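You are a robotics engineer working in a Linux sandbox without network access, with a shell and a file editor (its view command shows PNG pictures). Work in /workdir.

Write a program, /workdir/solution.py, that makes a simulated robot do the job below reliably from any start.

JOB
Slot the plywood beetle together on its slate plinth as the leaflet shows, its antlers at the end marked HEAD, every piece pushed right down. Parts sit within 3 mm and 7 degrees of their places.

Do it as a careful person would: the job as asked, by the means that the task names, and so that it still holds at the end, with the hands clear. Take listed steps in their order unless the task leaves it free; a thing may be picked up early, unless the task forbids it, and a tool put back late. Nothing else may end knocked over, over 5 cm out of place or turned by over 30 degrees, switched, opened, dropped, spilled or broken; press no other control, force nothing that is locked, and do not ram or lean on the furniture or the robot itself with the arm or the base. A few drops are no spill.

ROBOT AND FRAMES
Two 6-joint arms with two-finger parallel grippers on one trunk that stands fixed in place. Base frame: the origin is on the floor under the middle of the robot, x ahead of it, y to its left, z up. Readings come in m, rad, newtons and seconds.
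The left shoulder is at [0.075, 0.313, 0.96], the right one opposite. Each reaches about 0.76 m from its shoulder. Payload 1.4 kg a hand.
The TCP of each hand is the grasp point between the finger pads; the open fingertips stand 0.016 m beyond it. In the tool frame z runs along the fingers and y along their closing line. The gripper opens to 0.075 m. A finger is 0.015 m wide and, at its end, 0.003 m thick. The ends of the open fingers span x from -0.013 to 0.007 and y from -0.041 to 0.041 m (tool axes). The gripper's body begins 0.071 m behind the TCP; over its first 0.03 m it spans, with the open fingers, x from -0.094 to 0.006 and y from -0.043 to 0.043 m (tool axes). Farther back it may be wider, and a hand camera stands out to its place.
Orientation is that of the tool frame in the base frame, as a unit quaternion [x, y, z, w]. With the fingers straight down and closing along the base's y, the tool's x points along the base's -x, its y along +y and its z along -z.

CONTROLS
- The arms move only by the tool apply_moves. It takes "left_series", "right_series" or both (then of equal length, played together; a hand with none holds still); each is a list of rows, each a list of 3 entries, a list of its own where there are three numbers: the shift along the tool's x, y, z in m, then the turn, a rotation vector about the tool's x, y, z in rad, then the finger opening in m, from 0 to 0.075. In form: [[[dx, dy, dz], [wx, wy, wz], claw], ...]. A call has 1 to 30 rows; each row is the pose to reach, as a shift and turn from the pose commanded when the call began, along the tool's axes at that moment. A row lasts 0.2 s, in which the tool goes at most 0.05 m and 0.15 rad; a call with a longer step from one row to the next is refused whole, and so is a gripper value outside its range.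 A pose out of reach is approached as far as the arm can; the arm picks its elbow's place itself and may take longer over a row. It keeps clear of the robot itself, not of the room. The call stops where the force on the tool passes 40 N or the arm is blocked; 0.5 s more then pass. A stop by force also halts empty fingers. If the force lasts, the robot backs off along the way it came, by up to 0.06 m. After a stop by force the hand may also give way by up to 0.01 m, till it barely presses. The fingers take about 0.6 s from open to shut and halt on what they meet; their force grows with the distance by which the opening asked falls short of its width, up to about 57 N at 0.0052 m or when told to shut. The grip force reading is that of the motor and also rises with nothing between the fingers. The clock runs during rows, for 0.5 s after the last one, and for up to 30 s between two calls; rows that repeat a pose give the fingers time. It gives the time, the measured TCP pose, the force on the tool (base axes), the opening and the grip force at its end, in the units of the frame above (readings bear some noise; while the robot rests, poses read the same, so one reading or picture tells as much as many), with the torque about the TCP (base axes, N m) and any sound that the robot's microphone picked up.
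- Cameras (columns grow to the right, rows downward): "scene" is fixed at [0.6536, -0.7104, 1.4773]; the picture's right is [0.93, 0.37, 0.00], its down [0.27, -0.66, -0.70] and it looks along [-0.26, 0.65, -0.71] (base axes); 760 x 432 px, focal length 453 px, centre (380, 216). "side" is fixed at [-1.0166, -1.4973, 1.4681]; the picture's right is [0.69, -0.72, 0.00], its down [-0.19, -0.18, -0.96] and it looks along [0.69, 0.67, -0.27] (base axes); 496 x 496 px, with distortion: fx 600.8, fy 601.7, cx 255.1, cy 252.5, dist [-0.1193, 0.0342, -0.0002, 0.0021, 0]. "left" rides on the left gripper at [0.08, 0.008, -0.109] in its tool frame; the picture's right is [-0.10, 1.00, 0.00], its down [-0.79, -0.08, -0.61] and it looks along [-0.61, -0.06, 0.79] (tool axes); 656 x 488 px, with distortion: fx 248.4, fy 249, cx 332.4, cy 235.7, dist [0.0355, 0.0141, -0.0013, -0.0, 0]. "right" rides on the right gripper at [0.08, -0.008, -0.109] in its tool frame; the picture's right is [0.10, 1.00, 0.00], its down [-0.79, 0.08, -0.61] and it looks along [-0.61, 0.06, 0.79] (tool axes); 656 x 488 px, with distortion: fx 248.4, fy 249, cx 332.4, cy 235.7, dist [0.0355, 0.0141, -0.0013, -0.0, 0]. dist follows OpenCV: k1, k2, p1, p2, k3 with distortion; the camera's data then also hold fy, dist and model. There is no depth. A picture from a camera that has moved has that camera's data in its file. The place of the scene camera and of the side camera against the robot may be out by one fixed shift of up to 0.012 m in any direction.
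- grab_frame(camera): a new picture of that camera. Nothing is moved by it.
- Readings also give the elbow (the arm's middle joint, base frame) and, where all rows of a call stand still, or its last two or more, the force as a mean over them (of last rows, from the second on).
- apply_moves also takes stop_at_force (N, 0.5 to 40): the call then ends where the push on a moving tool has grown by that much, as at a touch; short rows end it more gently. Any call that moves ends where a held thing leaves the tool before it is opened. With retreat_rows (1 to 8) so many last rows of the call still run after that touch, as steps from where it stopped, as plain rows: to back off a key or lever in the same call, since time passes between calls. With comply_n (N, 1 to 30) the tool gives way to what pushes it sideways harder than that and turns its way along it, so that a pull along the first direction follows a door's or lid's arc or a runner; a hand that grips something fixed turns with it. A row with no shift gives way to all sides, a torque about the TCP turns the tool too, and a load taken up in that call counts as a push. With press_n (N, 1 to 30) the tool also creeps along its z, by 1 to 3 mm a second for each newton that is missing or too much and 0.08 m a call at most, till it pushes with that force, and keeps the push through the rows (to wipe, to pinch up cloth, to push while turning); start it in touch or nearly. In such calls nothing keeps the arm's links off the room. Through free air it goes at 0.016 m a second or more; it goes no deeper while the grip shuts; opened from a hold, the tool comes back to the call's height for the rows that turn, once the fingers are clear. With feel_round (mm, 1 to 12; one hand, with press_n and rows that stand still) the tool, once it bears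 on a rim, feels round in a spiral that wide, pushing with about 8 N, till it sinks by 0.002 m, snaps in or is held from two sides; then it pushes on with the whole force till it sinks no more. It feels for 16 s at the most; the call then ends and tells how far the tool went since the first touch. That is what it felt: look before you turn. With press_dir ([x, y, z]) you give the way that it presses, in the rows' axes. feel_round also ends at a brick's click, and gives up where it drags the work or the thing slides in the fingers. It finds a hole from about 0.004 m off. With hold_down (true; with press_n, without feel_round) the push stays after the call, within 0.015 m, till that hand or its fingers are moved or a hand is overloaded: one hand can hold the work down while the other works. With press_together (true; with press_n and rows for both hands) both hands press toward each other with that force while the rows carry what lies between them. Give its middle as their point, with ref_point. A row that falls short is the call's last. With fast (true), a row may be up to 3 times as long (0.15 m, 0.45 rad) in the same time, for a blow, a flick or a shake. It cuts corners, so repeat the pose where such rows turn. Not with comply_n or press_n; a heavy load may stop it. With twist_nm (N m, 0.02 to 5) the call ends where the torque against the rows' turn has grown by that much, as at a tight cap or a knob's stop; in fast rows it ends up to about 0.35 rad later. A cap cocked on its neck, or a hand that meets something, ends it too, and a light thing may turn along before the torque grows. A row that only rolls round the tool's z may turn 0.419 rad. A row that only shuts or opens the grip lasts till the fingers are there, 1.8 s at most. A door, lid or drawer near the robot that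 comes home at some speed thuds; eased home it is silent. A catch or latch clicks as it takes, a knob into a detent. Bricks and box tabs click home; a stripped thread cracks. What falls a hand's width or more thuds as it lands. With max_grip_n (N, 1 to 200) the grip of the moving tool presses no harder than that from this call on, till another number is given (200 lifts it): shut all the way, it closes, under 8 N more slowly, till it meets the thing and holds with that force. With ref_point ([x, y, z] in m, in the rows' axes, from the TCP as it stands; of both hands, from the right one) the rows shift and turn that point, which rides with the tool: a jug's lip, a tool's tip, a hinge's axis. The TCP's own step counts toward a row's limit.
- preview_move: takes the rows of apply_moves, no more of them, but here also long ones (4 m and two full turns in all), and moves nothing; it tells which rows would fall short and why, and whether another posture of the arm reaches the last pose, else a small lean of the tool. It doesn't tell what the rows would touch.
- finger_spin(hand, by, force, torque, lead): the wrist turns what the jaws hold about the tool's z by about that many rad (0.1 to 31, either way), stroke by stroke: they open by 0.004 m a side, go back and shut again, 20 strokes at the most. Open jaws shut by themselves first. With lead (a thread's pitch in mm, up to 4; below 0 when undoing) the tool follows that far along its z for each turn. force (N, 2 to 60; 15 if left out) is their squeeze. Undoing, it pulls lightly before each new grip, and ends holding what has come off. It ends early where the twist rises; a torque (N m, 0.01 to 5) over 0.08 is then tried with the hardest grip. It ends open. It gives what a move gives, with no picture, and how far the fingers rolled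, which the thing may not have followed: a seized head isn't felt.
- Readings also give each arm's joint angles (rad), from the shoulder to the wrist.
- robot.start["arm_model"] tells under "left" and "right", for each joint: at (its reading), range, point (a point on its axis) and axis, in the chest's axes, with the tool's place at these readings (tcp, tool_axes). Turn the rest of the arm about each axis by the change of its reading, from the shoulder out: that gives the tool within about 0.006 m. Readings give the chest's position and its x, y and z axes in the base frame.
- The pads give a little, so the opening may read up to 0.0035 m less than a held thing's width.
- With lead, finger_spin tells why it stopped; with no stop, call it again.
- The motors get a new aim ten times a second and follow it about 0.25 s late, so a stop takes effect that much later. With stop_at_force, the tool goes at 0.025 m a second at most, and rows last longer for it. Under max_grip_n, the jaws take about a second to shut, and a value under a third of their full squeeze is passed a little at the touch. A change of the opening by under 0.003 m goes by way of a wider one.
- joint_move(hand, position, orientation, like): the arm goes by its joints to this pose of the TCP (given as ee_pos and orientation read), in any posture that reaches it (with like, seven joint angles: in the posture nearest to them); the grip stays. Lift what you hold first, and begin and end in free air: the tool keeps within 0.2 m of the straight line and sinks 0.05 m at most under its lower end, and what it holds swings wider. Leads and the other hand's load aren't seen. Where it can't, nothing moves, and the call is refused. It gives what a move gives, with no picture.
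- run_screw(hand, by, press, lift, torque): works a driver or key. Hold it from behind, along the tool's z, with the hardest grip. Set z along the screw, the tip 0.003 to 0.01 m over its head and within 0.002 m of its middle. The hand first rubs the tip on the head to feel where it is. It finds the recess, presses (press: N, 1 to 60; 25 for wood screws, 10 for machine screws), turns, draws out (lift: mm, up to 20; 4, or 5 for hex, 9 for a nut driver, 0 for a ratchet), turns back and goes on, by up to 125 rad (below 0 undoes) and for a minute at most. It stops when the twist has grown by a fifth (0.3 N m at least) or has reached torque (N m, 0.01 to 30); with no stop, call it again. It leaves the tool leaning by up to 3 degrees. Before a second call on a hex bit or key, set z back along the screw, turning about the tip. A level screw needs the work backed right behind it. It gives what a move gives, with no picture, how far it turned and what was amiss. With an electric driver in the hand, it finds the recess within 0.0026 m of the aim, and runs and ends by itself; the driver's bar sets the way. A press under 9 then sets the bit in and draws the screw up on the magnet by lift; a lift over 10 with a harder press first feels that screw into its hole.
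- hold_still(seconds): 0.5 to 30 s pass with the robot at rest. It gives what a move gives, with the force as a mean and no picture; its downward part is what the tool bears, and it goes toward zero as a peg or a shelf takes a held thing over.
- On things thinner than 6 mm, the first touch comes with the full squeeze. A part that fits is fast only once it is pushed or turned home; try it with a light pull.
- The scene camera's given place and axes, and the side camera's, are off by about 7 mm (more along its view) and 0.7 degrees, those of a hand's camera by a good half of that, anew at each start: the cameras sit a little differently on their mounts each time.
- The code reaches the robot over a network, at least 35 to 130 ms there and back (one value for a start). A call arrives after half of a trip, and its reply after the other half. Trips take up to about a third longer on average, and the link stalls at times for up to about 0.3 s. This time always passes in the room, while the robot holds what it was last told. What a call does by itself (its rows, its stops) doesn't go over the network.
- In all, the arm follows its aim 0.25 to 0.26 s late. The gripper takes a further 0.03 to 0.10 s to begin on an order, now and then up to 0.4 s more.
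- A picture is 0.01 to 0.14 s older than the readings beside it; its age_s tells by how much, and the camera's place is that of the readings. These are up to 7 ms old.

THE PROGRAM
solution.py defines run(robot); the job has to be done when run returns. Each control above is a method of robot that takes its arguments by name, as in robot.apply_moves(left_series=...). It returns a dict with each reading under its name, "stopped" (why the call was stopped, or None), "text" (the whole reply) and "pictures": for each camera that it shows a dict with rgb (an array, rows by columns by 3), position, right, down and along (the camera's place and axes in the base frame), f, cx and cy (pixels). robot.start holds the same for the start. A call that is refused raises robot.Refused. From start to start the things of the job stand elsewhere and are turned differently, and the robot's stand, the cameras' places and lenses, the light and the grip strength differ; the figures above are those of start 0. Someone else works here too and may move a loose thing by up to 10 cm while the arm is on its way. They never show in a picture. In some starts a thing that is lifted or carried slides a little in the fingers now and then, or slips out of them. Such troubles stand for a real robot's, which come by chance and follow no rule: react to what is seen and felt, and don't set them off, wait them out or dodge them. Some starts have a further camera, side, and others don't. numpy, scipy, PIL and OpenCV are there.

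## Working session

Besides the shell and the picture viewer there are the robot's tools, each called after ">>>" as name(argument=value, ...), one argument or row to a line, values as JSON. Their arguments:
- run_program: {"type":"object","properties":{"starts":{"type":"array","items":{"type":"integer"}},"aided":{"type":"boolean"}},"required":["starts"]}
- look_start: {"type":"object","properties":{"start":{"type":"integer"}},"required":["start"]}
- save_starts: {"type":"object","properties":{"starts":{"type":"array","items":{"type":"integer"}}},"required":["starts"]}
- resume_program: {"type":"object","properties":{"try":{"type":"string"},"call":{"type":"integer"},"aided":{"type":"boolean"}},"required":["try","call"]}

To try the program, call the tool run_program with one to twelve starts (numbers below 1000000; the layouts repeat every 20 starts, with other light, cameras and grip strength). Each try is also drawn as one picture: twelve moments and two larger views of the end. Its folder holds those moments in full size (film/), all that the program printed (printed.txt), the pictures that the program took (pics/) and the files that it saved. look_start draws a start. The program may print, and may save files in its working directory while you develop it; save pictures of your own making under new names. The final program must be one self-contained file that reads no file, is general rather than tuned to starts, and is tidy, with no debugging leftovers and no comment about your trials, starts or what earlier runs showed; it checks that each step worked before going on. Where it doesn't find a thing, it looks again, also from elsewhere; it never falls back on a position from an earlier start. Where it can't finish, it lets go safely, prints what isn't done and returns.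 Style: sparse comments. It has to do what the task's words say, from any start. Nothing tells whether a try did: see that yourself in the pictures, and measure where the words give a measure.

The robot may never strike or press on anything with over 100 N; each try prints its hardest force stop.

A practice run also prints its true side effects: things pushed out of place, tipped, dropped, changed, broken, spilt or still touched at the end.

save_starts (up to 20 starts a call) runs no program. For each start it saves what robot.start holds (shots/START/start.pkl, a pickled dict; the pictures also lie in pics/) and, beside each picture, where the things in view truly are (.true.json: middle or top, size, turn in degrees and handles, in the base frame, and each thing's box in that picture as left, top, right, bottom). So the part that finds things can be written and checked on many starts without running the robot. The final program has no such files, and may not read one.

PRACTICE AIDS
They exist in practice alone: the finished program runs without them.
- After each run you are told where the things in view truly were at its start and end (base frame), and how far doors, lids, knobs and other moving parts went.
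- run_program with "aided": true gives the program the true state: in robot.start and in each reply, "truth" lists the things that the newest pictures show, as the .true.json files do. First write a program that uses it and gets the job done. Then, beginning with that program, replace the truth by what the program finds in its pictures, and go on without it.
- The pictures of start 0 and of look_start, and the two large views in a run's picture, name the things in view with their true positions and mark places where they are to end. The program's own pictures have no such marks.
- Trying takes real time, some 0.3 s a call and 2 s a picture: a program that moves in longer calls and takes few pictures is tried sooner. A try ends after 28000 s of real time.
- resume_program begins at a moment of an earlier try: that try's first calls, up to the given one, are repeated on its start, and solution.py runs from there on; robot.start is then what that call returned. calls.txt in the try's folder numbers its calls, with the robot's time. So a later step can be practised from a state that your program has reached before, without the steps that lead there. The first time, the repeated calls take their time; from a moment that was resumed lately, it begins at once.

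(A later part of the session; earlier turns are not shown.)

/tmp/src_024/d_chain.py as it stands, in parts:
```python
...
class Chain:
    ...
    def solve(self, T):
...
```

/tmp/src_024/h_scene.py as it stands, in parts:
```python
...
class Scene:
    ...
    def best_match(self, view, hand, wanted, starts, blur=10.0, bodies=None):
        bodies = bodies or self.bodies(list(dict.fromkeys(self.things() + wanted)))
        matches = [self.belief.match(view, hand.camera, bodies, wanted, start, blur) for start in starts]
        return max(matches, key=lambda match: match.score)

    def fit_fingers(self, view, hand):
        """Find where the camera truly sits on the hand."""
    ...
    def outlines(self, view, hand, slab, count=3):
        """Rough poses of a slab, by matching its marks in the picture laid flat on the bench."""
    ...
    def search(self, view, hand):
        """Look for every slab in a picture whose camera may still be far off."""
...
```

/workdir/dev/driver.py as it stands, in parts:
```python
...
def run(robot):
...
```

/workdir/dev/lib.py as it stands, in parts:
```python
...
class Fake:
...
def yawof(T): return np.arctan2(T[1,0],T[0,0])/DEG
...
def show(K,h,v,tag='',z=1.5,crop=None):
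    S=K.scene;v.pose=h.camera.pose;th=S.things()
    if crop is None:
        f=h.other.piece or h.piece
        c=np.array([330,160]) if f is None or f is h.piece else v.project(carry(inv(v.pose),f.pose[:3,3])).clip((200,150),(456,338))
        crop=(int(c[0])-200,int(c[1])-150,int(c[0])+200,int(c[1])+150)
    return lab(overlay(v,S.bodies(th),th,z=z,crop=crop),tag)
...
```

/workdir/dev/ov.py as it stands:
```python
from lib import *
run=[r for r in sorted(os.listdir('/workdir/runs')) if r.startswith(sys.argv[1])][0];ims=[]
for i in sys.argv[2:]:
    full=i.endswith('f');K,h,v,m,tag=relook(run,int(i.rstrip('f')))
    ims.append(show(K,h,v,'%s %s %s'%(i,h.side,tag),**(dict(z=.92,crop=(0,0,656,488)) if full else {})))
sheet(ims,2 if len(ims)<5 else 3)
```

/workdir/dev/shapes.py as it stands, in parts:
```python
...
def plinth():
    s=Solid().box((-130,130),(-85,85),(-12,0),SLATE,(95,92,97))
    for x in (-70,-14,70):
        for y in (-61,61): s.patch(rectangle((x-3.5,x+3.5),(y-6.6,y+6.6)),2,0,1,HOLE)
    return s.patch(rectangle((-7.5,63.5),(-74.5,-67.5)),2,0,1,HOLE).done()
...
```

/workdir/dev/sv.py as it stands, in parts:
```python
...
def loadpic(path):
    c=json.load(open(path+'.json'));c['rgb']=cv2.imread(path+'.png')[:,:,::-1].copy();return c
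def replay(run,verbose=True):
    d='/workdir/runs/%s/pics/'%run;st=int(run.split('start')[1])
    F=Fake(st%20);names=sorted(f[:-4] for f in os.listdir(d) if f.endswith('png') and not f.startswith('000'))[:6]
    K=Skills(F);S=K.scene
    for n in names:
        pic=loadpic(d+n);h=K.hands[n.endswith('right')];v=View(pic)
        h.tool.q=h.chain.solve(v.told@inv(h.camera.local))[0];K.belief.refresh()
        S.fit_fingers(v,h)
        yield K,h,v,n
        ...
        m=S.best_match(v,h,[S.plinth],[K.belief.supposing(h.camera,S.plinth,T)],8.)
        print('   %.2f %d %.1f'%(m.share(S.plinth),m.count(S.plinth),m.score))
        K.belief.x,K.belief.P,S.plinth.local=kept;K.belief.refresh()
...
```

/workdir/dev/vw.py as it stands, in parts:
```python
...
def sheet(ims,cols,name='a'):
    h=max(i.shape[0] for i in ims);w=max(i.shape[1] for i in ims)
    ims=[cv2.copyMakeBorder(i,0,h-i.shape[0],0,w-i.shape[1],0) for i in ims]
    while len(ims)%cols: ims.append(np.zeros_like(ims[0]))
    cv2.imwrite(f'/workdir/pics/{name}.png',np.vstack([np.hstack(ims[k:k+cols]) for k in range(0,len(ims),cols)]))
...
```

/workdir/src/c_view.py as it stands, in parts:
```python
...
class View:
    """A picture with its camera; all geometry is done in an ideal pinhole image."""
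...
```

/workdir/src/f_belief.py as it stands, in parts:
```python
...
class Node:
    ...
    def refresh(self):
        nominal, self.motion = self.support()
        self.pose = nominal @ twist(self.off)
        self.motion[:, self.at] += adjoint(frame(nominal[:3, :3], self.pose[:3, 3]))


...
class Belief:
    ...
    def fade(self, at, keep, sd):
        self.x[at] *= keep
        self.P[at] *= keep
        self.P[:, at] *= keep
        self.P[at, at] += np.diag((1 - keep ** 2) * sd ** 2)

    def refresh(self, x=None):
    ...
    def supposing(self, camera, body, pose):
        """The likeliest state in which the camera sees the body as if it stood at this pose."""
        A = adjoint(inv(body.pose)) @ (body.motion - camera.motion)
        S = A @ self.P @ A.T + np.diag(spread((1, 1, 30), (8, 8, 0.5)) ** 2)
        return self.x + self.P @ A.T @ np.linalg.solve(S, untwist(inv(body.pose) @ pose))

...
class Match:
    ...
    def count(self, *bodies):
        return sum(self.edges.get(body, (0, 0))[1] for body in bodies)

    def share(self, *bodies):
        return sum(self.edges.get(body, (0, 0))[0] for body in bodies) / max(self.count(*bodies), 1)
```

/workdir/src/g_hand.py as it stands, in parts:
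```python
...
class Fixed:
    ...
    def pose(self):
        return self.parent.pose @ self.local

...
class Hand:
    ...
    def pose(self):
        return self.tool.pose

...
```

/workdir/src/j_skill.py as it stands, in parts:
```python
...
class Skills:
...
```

View /workdir/pics/a.png

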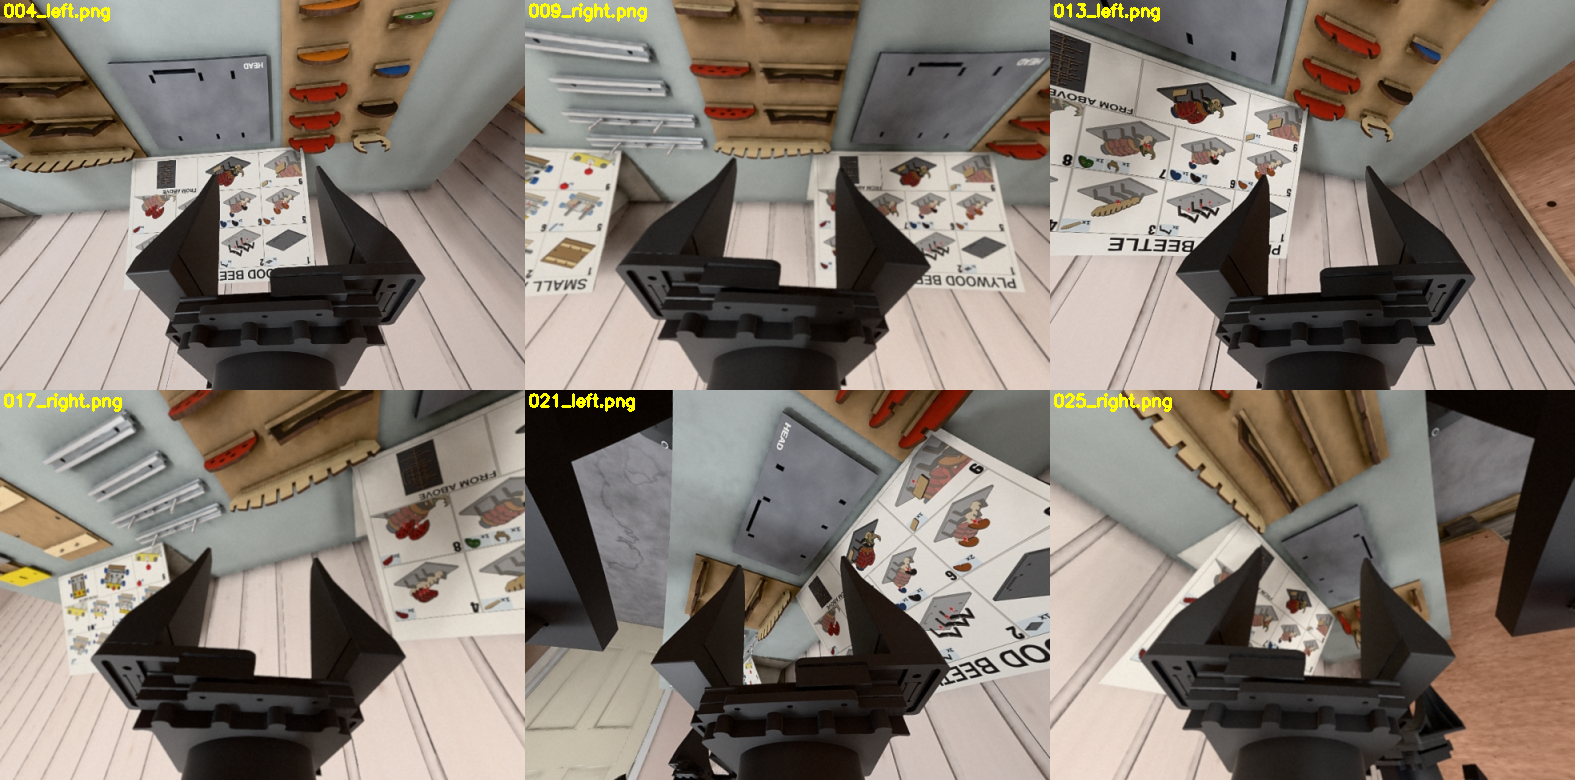

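```bash
cd /workdir; cat > dev/sv2.py <<'EOF'
from sv import *
def replay(run,count=10):
    d='/workdir/runs/%s/pics/'%run;st=int(run.split('start')[1])
    F=Fake(st%20);names=sorted(f[:-4] for f in os.listdir(d) if f.endswith('png') and not f.startswith('000'))[:count]
    K=Skills(F);S=K.scene
    for n in names:
        pic=loadpic(d+n);h=K.hands[n.endswith('right')];v=View(pic)
        h.tool.q=h.chain.solve(v.told@inv(h.camera.local));K.belief.fade(h.tool.at,.3,DRIFT);K.belief.refresh()
        S.fit_fingers(v,h)
        yield K,h,v,n
EOF
dev/py <<'EOF'
from sv2 import replay
ims=[]
for K,h,v,n in replay('028_start253',3):
    S=K.scene;print(n)
    for slab in S.slabs:
        o=S.outlines(v,h,slab)
        for s,T in o:
            if s<.42: continue
            kept=K.belief.x.copy(),K.belief.P.copy(),slab.local
            if not slab.found: slab.put(S.bench,inv(S.bench.pose)@T,ANYWHERE)
            m=S.best_match(v,h,S.on(slab),[K.belief.supposing(h.camera,slab,T)],8.)
            print('   ',slab.name,'vote %.2f'%s,T[:2,3]/MM,round(yawof(T)),'%.2f %d %.1f'%(m.share(*S.on(slab)),m.count(*S.on(slab)),m.score))
            K.belief.x,K.belief.P,slab.local=kept;K.belief.refresh()
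    print('  found',[s.name for s in S.search(v,h)],K.belief.x[h.tool.errors][:6]/DEG,S.plinth.pose[:3,3]/MM)
    ims.append(show(K,h,v,n,z=1.2,crop=(0,0,656,300)))
sheet(ims,2)
EOF
```

```text
004_left
    rack vote 0.44 [448. 366.] 88 0.08 1075 -213.4
    rack vote 0.44 [448. 366.] -92 0.10 1011 -186.9
    rack vote 0.43 [448. 366.] 0 0.14 1004 -150.3
    rack vote 0.43 [448. 366.] 180 0.19 1069 -119.2
    rack vote 0.42 [ 442. -228.] 92 0.16 689 -84.0
    rack vote 0.42 [ 442. -228.] -88 0.17 803 -90.3
    rack vote 0.64 [448. 348.] 180 0.16 684 -101.5
    rack vote 0.64 [448. 348.] 0 0.64 751 270.6
    rack vote 0.53 [394. 348.] 180 0.14 556 -80.8
    rack vote 0.53 [394. 348.] 0 0.30 657 0.1
    rack vote 0.48 [484. 348.] 0 0.35 818 53.3
    rack vote 0.48 [484. 348.] 180 0.15 907 -125.8
    plinth vote 0.85 [460.  78.] -92 0.54 253 61.0
    plinth vote 0.59 [460.  78.] 88 0.44 232 32.3
    plinth vote 0.50 [ 406. -210.] 88 0.34 174 8.6
    plinth vote 0.49 [ 466. -204.] -88 0.38 187 17.4
    plinth vote 0.46 [ 466. -204.] 92 0.33 197 7.2
  found ['plinth'] [ 0.05  0.7   0.64  4.33 -0.24 -0.5 ] [408.87  96.06 734.32]
009_right
    rack vote 0.58 [ 484. -234.] 96 0.10 995 -186.6
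    rack vote 0.58 [ 484. -234.] -84 0.10 991 -180.6
    rack vote 0.54 [ 466. -234.] -176 0.27 1078 -13.1
    rack vote 0.54 [ 466. -234.] 4 0.55 1114 299.9
    rack vote 0.53 [ 436. -234.] 96 0.11 881 -156.4
    rack vote 0.53 [ 436. -234.] -84 0.11 874 -157.8
    rack vote 0.55 [ 448. -234.] 96 0.12 655 -105.8
    rack vote 0.55 [ 448. -234.] -84 0.11 708 -124.8
    rack vote 0.52 [ 394. -240.] 96 0.15 526 -68.9
    rack vote 0.52 [ 394. -240.] -84 0.14 491 -69.1
    rack vote 0.47 [ 484. -234.] -84 0.11 776 -136.9
    rack vote 0.47 [ 484. -234.] 96 0.13 677 -104.5
    plinth vote 0.76 [448.  72.] -88 0.57 297 69.4
    plinth vote 0.53 [448.  72.] 92 0.14 50 -58.7
    plinth vote 0.56 [ 430. -228.] 96 0.15 109 -26.0
    plinth vote 0.46 [ 430. -228.] -84 0.27 219 -136.5
    plinth vote 0.51 [ 484. -216.] 96 0.00 0 0.0
    plinth vote 0.51 [ 484. -216.] -84 0.23 228 -138.5
  found ['plinth'] [ 0.63  1.1   1.   -2.5   3.4   0.51] [424.03 101.55 750.9 ]
013_left
    rack vote 0.43 [370. 330.] -176 0.13 868 -142.3
    rack vote 0.43 [370. 330.] 4 0.10 745 -139.4
    rack vote 0.48 [370. 342.] -172 0.19 532 -52.6
    rack vote 0.48 [370. 342.] 8 0.63 662 103.3
    rack vote 0.43 [388. 324.] 92 0.11 670 -119.8
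    rack vote 0.43 [388. 324.] -88 0.13 570 -89.7
    plinth vote 0.48 [724.  72.] 88 0.21 108 -72.5
    plinth vote 0.45 [724.  72.] -92 0.24 106 -12.6
    plinth vote 0.48 [676.  90.] 152 0.23 107 -13.4
    plinth vote 0.47 [730.  36.] -84 0.24 106 -12.6
    plinth vote 0.44 [730.  36.] 96 0.22 103 -13.4
  found ['rack'] [  0.58  -0.61   1.08   7.88   1.73 -18.56] [413.87  93.29 753.26]
```

View /workdir/pics/a.png

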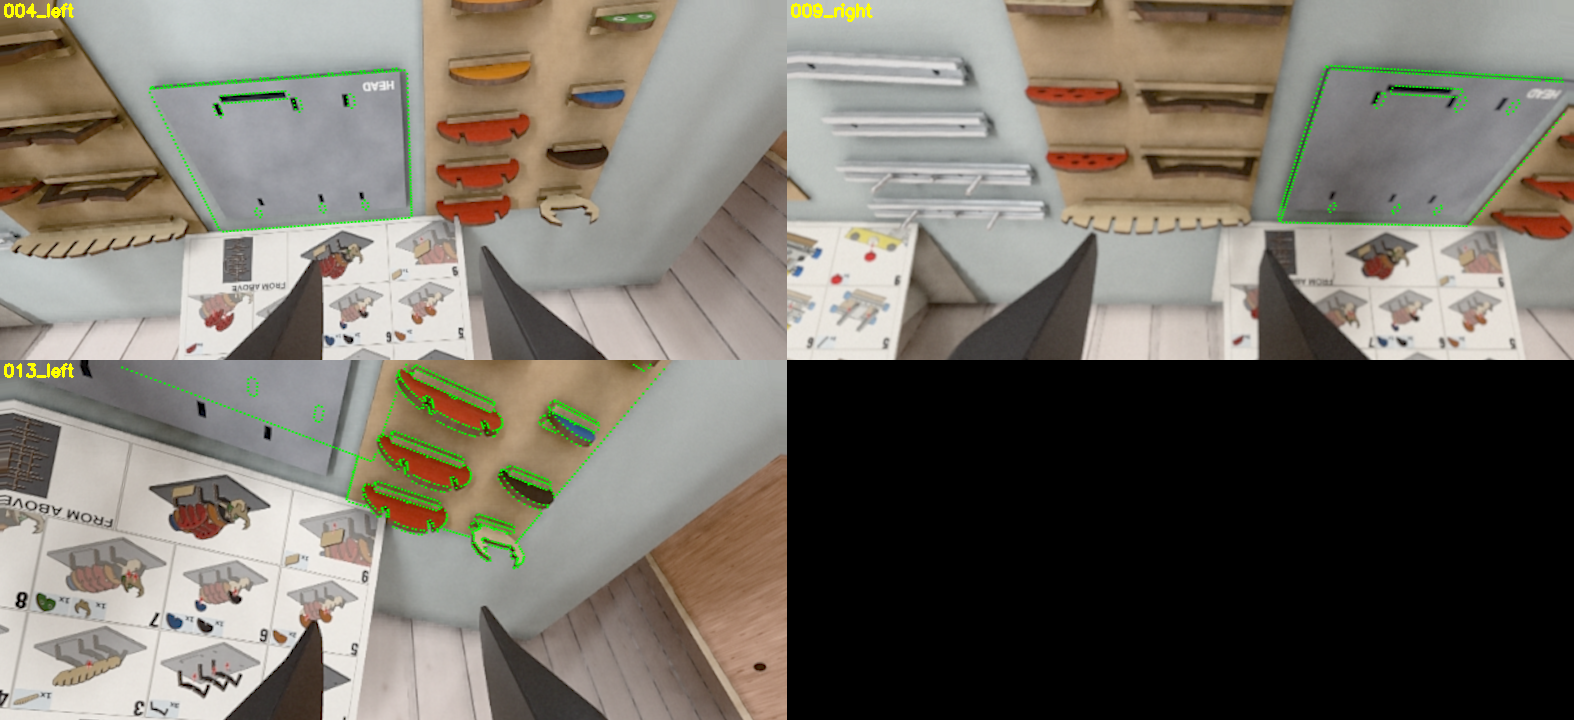

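```bash
cd /workdir; dev/lg 028_start256 150 | head -12; cd dev; python ov.py 028_start256 1f 2f 3f 2
```

```text
  19 survey 0 left ['rack', 'plinth']
  43 survey 0 right ['plinth', 'rack']
  66 survey 1 left ['rack']
  82 survey 1 right []
 110 survey 2 left ['plinth', 'rack']
 152 survey 2 right ['plinth']
 188 survey 3 left ['rack', 'plinth', 'rack']
 210 survey 3 right ['rack']
 210 ##### 0 call 27 cpu 36
 212 ===== leg arch right True cost 0.7 lean 0 tilt 0 [-6.  0. 47.] 
 232 LOOK 1 r grasp 0.56/1921
 239 grasp miss [ 0.6  0.2 -1.1] [0. 0. 0. 0. 0. 0.]
```

View /workdir/pics/a.png

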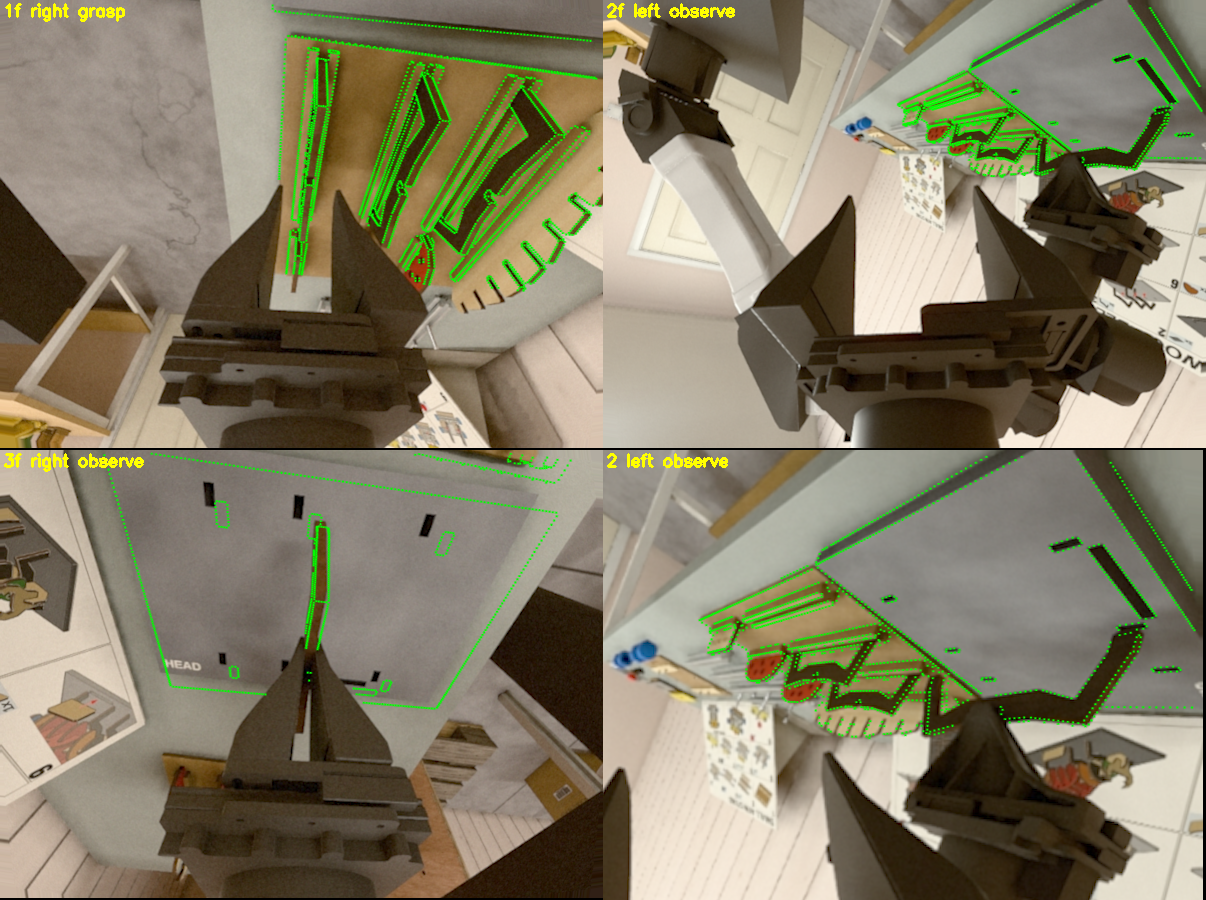

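```bash
cd /workdir; ls; wc -l src/*; cat src/a_base.py src/b_solid.py src/c_view.py src/d_chain.py
```

```text
dev
pics
runs
shots
solution.py
src
start0
   69 src/a_base.py
   63 src/b_solid.py
  158 src/c_view.py
   79 src/d_chain.py
  137 src/e_kit.py
  153 src/f_belief.py
  279 src/g_hand.py
  152 src/h_scene.py
  369 src/i_plan.py
  253 src/j_skill.py
  199 src/k_fitting.py
  121 src/m_job.py
 2032 total
from collections import defaultdict, namedtuple
from copy import copy
from functools import cache
from itertools import islice

import cv2
import numpy as np
from scipy.linalg import block_diag
from scipy.spatial.transform import Rotation

DEG = np.pi / 180
MM = 1e-3
X, Y, Z = np.eye(3)


def turn(vector):
    return cv2.Rodrigues(np.asarray(vector, float))[0]


def rotvec(R):
    return Rotation.from_matrix(R).as_rotvec()


def frame(R=None, p=(0, 0, 0)):
    T = np.eye(4)
    if R is not None:
        T[:3, :3] = R
    T[:3, 3] = p
    return T


def inv(T):
    return frame(T[:3, :3].T, -T[:3, :3].T @ T[:3, 3])


def carry(T, points):
    return np.asarray(points) @ T[:3, :3].T + T[:3, 3]


def twist(v):
    return frame(turn(v[3:]), v[:3])


def untwist(T):
    return np.r_[T[:3, 3], rotvec(T[:3, :3])]


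def shifted(T, d):
    return frame(T[:3, :3], T[:3, 3] + d)


def lifted(T, height):
    return frame(p=Z * height) @ T


def upright(T):
    return frame(turn(Z * np.arctan2(T[1, 0], T[0, 0])), T[:3, 3])


def adjoint(T):
    A = np.zeros((6, 6))
    A[:3, :3] = A[3:, 3:] = T[:3, :3]
    x, y, z = T[:3, 3]
    A[:3, 3:] = np.array([[0, -z, y], [z, 0, -x], [-y, x, 0]]) @ T[:3, :3]
    return A


def spread(mm, degrees):
    return np.r_[np.broadcast_to(mm, 3) * MM, np.broadcast_to(degrees, 3) * DEG]
class Solid:
    """Flat faces with a colour each, and the edges between them."""

    def __init__(self):
        self.faces, self.normal, self.colour, self.edges = [], [], [], []

    def face(self, corners, normal, colour):
        self.faces.append(np.asarray(corners, float))
        self.normal.append(normal)
        self.colour.append(colour)
        return len(self.faces) - 1

    def prism(self, outline, axis, lo, hi, colour, rim=None):
        outline = np.asarray(outline, float)
        nxt = np.roll(outline, -1, 0)
        sense = np.sign((outline[:, 0] * nxt[:, 1] - outline[:, 1] * nxt[:, 0]).sum())
        a, b = (np.insert(outline, axis, h, 1) * MM for h in (lo, hi))
        first = self.face(a, -np.eye(3)[axis], colour)
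        self.face(b, np.eye(3)[axis], colour)
        n = len(outline)
        for i in range(n):
            j = (i + 1) % n
            d = sense * (outline[j] - outline[i])
            normal = np.insert([d[1], -d[0]], axis, 0) / np.hypot(*d)
            side = self.face([a[i], a[j], b[j], b[i]], normal, rim or colour)
            self.edges += [(a[i], a[j], side, first), (b[i], b[j], side, first + 1),
                           (a[j], b[j], side, first + 2 + j)]
        return self

    def box(self, xs, ys, zs, colour, side=None):
        return self.prism(rectangle(xs, ys), 2, *zs, colour, side)

    def loft(self, rings, colour):
        rings = np.asarray(rings, float) * MM
        middle, n, first = rings.mean((0, 1)), rings.shape[1], len(self.faces)
        quads = [[a[i], a[(i + 1) % n], b[(i + 1) % n], b[i]] for a, b in zip(rings, rings[1:]) for i in range(n)]
        for quad in quads + [rings[0], rings[-1]]:
            normal = np.cross(quad[2] - quad[0], quad[3] - quad[1])
            self.face(quad, normal * np.sign(normal @ (np.mean(quad, 0) - middle)) / np.linalg.norm(normal), colour)
        for k, quad in enumerate(quads):
            self.edges.append((quad[1], quad[2], first + k, first + k - k % n + (k + 1) % n))
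            if k < n:
                self.edges.append((quad[0], quad[1], first + k, first + len(quads)))
        return self

    def patch(self, outline, axis, at, sign, colour):
        corners = np.insert(np.asarray(outline, float), axis, at + 0.02 * sign, 1) * MM
        k = self.face(corners, sign * np.eye(3)[axis], colour)
        self.edges += [(a, b, k, k) for a, b in zip(corners, np.roll(corners, -1, 0))]
        return self

    def done(self):
        self.normal = np.array(self.normal, float)
        self.colour = np.array(self.colour, float)
        self.anchor = np.array([f[0] for f in self.faces])
        self.corners = np.vstack(self.faces)
        self.first = np.cumsum([0] + [len(f) for f in self.faces])
        self.a, self.b, self.f0, self.f1 = (np.array(c) for c in zip(*self.edges))
        return self


def rectangle(xs, ys):
    return [(xs[0], ys[0]), (xs[1], ys[0]), (xs[1], ys[1]), (xs[0], ys[1])]
NEAR = 0.015
GAMMA = 2.2


class View:
    """A picture with its camera; all geometry is done in an ideal pinhole image."""

    def __init__(self, picture):
        self.picture = picture
        self.light = cv2.GaussianBlur((picture["rgb"].astype(np.float32) / 255) ** GAMMA, (0, 0), 0.5)
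        self.h, self.w = self.light.shape[:2]
        self.dist = np.array(picture.get("dist", np.zeros(5)), float)
        self.f = picture["f"] * (1 + 2.5 * max(self.dist[0], 0))
        self.c = np.array([picture["cx"], picture["cy"]])
        axes = np.array([picture[k] for k in ("right", "down", "along")]).T
        self.told = frame(Rotation.from_matrix(axes).as_matrix(), picture["position"])
        self.pose = self.told

    def project(self, points):
        return self.f * points[..., :2] / points[..., 2:] + self.c

    def pixel(self, uv):
        x, y = np.moveaxis((uv - self.c) / self.f, -1, 0)
        k1, k2, p1, p2, k3 = self.dist
        r = x * x + y * y
        s = 1 + r * (k1 + r * (k2 + r * k3))
        u = self.picture["f"] * (x * s + 2 * p1 * x * y + p2 * (r + 2 * x * x))
        v = self.picture.get("fy", self.picture["f"]) * (y * s + p1 * (r + 2 * y * y) + 2 * p2 * x * y)
        return np.stack([u, v], -1) + self.c

    def inside(self, uv, margin=2):
        px = self.pixel(uv)
        near = (np.abs(uv - self.c) < (self.w * 0.7, self.h * 0.7)).all(-1)
        return near & (px > margin).all(-1) & (px < (self.w - 1 - margin, self.h - 1 - margin)).all(-1)

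    def sample(self, uv):
        px = self.pixel(uv).astype(np.float32)
        return cv2.remap(self.light, px, None, cv2.INTER_CUBIC, borderMode=cv2.BORDER_REPLICATE).clip(0)

    def render(self, bodies):
        """Face number and inverse depth of every pixel, and the colour of every face."""
        ids = np.zeros((self.h, self.w), np.int32)
        near = np.zeros((self.h, self.w), np.float32)
        xs = ((np.arange(self.w) - self.c[0]) / self.f).astype(np.float32)
        ys = ((np.arange(self.h) - self.c[1]) / self.f).astype(np.float32)
        colours, starts = [np.full((1, 3), np.nan)], [1]
        to_camera = inv(self.pose)
        for body in bodies:
            s, T = body.solid, to_camera @ body.pose
            normal = s.normal @ T[:3, :3].T
            offset = (normal * carry(T, s.anchor)).sum(1)
            corners = carry(T, s.corners)
            for k in np.flatnonzero(offset < -1e-6):
                poly = clip_near(corners[s.first[k]:s.first[k + 1]])
                if poly is None:
                    continue
                uv = self.project(poly)
                u0, v0 = np.maximum(uv.min(0), 0).astype(int)
                u1, v1 = np.minimum(uv.max(0) + 2, (self.w, self.h)).astype(int)
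                if u1 <= u0 or v1 <= v0:
                    continue
                mask = np.zeros((v1 - v0, u1 - u0), np.uint8)
                cv2.fillPoly(mask, [np.round((uv - (u0, v0)) * 16).astype(np.int32)], 1, shift=4)
                n = (normal[k] / offset[k]).astype(np.float32)
                w = n[0] * xs[u0:u1] + (n[1] * ys[v0:v1, None] + n[2])
                w = np.clip(w, 1 / poly[:, 2].max(), 1 / poly[:, 2].min())
                hit = (mask > 0) & (w > near[v0:v1, u0:u1])
                near[v0:v1, u0:u1][hit] = w[hit]
                ids[v0:v1, u0:u1][hit] = starts[-1] + k
            colours.append(s.colour * (0.78 + 0.22 * s.normal @ body.pose[2, :3])[:, None])
            starts.append(starts[-1] + len(s.faces))
        return ids, near, np.vstack(colours), starts

    def edge_points(self, bodies, wanted, step=4.0):
        """Points on the visible edges of the wanted bodies, with the colour step expected there."""
        ids, near, colours, starts = self.render(bodies)
        tone = np.log(colours + 12)
        rows = []
        for index, body in enumerate(bodies):
            if body not in wanted:
                continue
            s, T = body.solid, inv(self.pose) @ body.pose
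            front = ((s.normal @ T[:3, :3].T) * carry(T, s.anchor)).sum(1) < 0
            a, b = carry(T, s.a), carry(T, s.b)
            size = np.linalg.norm(b - a, axis=1) * self.f / np.maximum((a[:, 2] + b[:, 2]) / 2, 0.06)
            count = np.where((front[s.f0] | front[s.f1]) & (size > 2.5), np.clip(size // step, 1, 120), 0).astype(int)
            e = np.repeat(np.arange(len(count)), count)
            t = (np.arange(len(e)) - np.repeat(np.cumsum(count) - count, count) + 0.75) / (count[e] + 0.5)
            P = a[e] + t[:, None] * (b - a)[e]
            keep = P[:, 2] > 2 * NEAR
            e, t, P = e[keep], t[keep], P[keep]
            uv = self.project(P)
            d = (b - a)[e]
            along = d[:, :2] - P[:, :2] * d[:, 2:] / P[:, 2:]
            length = np.linalg.norm(along, axis=1) + 1e-12
            normal = along[:, ::-1] * (1, -1) / length[:, None]
            keep = self.inside(uv, 4) & (uv > 3).all(1) & (uv < (self.w - 4, self.h - 4)).all(1)
            keep &= length * self.f / P[:, 2] > 2.5
            e, t, P, uv, normal = e[keep], t[keep], P[keep], uv[keep], normal[keep]
            side, own, clear = [], False, True
            for sign in (-1.6, 1.6):
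                u, v = np.round(uv + sign * normal).astype(int).T
                k = ids[v, u]
                mine = (k == starts[index] + s.f0[e]) | (k == starts[index] + s.f1[e])
                same = (k >= starts[index]) & (k < starts[index + 1])
                slack = np.where(same, 0.008, 0.003)
                own, clear = own | mine, clear & (mine | (near[v, u] * (P[:, 2] - slack) < 1))
                side.append(k)
            jump = tone[side[1]] - tone[side[0]]
            keep = own & clear & (side[0] != side[1]) & ~(np.linalg.norm(jump, axis=1) < 0.16)
            local = s.a[e] + t[:, None] * (s.b - s.a)[e]
            rows.append([c[keep] for c in (np.full(len(e), index), local, uv, normal, jump)])
        return [np.concatenate(c) for c in zip(*rows)]

    def candidates(self, uv, normal, jump, reach, scale=1.0):
        """Up to five picture edges along each normal: their offsets and how well they match."""
        n = int(reach / scale) + 5
        s = np.arange(-n, n + 1) * scale
        line = uv[:, None] + s[:, None] * normal[:, None]
        across = normal[:, None, ::-1] * (1.2, -1.2)
        profile = sum(self.sample(line + k * across) for k in (-1, 0, 1)) / 3
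        tone = np.log(255 * profile ** (1 / GAMMA) + 12)
        slope = tone[:, 2:] - tone[:, :-2]
        slope -= 0.4 * slope.mean(2, keepdims=True)
        known = np.isfinite(jump[:, 0])
        want = np.nan_to_num(jump - 0.4 * jump.mean(1, keepdims=True))
        strength = np.linalg.norm(want, axis=1)
        size = np.linalg.norm(slope, axis=2) + 1e-6
        agree = np.einsum("nsc,nc->ns", slope, want) / size / (strength[:, None] + 1e-6)
        agree = np.where(known[:, None], agree.clip(0) ** 2, 0.4)
        score = size * agree * self.inside(line[:, 1:-1])
        peak = np.zeros_like(score)
        peak[:, 3:-3] = score[:, 3:-3] * (score[:, 3:-3] >= score[:, 2:-4]) * (score[:, 3:-3] > score[:, 4:-2])
        k = np.argsort(-peak, 1)[:, :5]
        row = np.arange(len(k))[:, None]
        value = peak[row, k]
        k = k.clip(3, score.shape[1] - 4)
        rise = profile[:, 2:] - profile[:, :-2]
        g = np.stack([(rise[row, k + j] * rise[row, k]).sum(-1) for j in range(-3, 4)], -1)
        top = 1 + g[..., 1:6].argmax(-1)[..., None]
        lo, mid, hi = (np.take_along_axis(g, top + j, -1)[..., 0] for j in (-1, 0, 1))
        fine = (0.5 * (hi - lo) / np.maximum(2 * mid - lo - hi, 1e-6)).clip(-1, 1)
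        offset = (k + top[..., 0] - 3 + fine + 1 - n) * scale
        level = 0.10 + 0.15 * np.where(known, strength, 0.4)[:, None]
        return offset, value ** 2 / (value ** 2 + level ** 2)


def clip_near(poly):
    ahead = poly[:, 2] > NEAR
    if ahead.all() or not ahead.any():
        return poly if ahead.all() else None
    out = []
    for a, b in zip(poly, np.roll(poly, -1, 0)):
        if a[2] > NEAR:
            out.append(a)
        if (a[2] > NEAR) != (b[2] > NEAR):
            out.append(a + (b - a) * (NEAR - a[2]) / (b[2] - a[2]))
    return np.array(out)
def spin(axis, angle):
    T = np.zeros(np.shape(angle) + (4, 4))
    i, j = (axis + 1) % 3, (axis + 2) % 3
    T[..., axis, axis] = T[..., 3, 3] = 1
    T[..., i, i] = T[..., j, j] = np.cos(angle)
    T[..., j, i] = np.sin(angle)
    T[..., i, j] = -np.sin(angle)
    return T


class Chain:
    """Closed-form kinematics of one arm: azimuth, three pitches, wrist yaw and roll."""

    AXES = (2, 1, 1, 1, 2, 0)

    def __init__(self, start, side):
        model = start["arm_model"][side]
        self.real = [i for i, axis in enumerate(model["axis"]) if np.any(axis)]
        chest = frame(np.array(start["chest axes"]).T, start["chest position"])
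        point = carry(chest, model["point"])[self.real]
        axis = (np.array(model["axis"]) @ chest[:3, :3].T)[self.real]
        tool = chest @ frame(Rotation.from_matrix(np.array(model["tool_axes"]).T).as_matrix(), model["tcp"])
        wrist = point[5] + axis[5] * ((point[4] - point[5]) @ axis[5])
        self.upper, self.fore, self.link = np.linalg.norm(np.diff([*point[1:4], wrist], axis=0), axis=1)
        self.root = np.r_[point[0, :2], point[1, 2]]
        self.out = np.linalg.norm(point[1] - self.root)
        self.wrist = carry(inv(tool), wrist)
        self.tool = frame(np.array([-Z, Y, X]).T) @ frame(p=-self.wrist)
        self.steps = [self.root, self.out * X, self.upper * X, self.fore * X, self.link * X, 0 * X]
        self.sign = np.ones(6)
        home = self.solve(tool)
        own = [T[:3, k] for T, k in zip(self.frames(home), self.AXES)]
        self.sign = np.sign((own * axis).sum(1))
        self.zero = home - self.sign * np.array(model["at"])[self.real]
        self.limits = np.sort(self.zero[:, None] + self.sign[:, None] * np.array(model["range"])[self.real], 1)
        self.limits[2, 0] = max(self.limits[2, 0], 0.03)

    def frames(self, q):
        T, out = np.eye(4), []
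        for k, (step, axis) in enumerate(zip(self.steps, self.AXES)):
            T = T @ frame(p=step) @ spin(axis, q[..., k])
            out.append(T)
        return out

    def pose(self, q):
        return self.frames(q)[-1] @ self.tool

    def solve(self, T):
        wrist = T[..., :3, :3] @ self.wrist + T[..., :3, 3] - self.root
        azimuth = np.arctan2(wrist[..., 1], wrist[..., 0])
        R = (spin(2, -azimuth) @ T)[..., :3, :3]
        pitch = np.arctan2(-R[..., 2, 2], R[..., 0, 2])
        yaw = np.arcsin(R[..., 1, 2].clip(-1, 1))
        roll = np.arctan2(R[..., 1, 0], R[..., 1, 1])
        r = np.hypot(wrist[..., 0], wrist[..., 1]) - self.out - self.link * np.cos(pitch)
        h = wrist[..., 2] + self.link * np.sin(pitch)
        a, b, d = self.upper, self.fore, np.hypot(r, h)
        elbow = np.arccos(((d * d - a * a - b * b) / (2 * a * b)).clip(-1, 1))
        shoulder = np.arctan2(-h, r) - np.arctan2(b * np.sin(elbow), a + b * np.cos(elbow))
        return np.stack([azimuth, shoulder, elbow, pitch - shoulder - elbow, yaw, roll], -1)

    def spare(self, q):
        """How much farther the elbow could stretch the arm."""
        return (self.upper + self.fore) * (1 - np.cos(q[..., 2].clip(0) / 2))

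    def slack(self, q):
        return np.minimum(q - self.limits[:, 0], self.limits[:, 1] - q).min(-1)

    def jacobian(self, q):
        frames = self.frames(q)
        tip = (frames[-1] @ self.tool)[:3, 3]
        return np.array([np.r_[np.cross(T[:3, k], tip - T[:3, 3]), T[:3, k]] for T, k in zip(frames, self.AXES)]).T

    def load(self, q):
        """Rough gravity torque on each joint."""
        frames = self.frames(q)
        masses = ((1, 0.13, 1.4), (2, 0.12, 1.0), (4, 0, 0.8), (5, 0.08, 0.8))
        return np.array([sum(9.81 * kg * np.cross(Z, carry(frames[i], along * X) - T[:3, 3]) @ T[:3, axis]
                             for i, along, kg in masses if i >= j) for j, (T, axis) in enumerate(zip(frames, self.AXES))])
```

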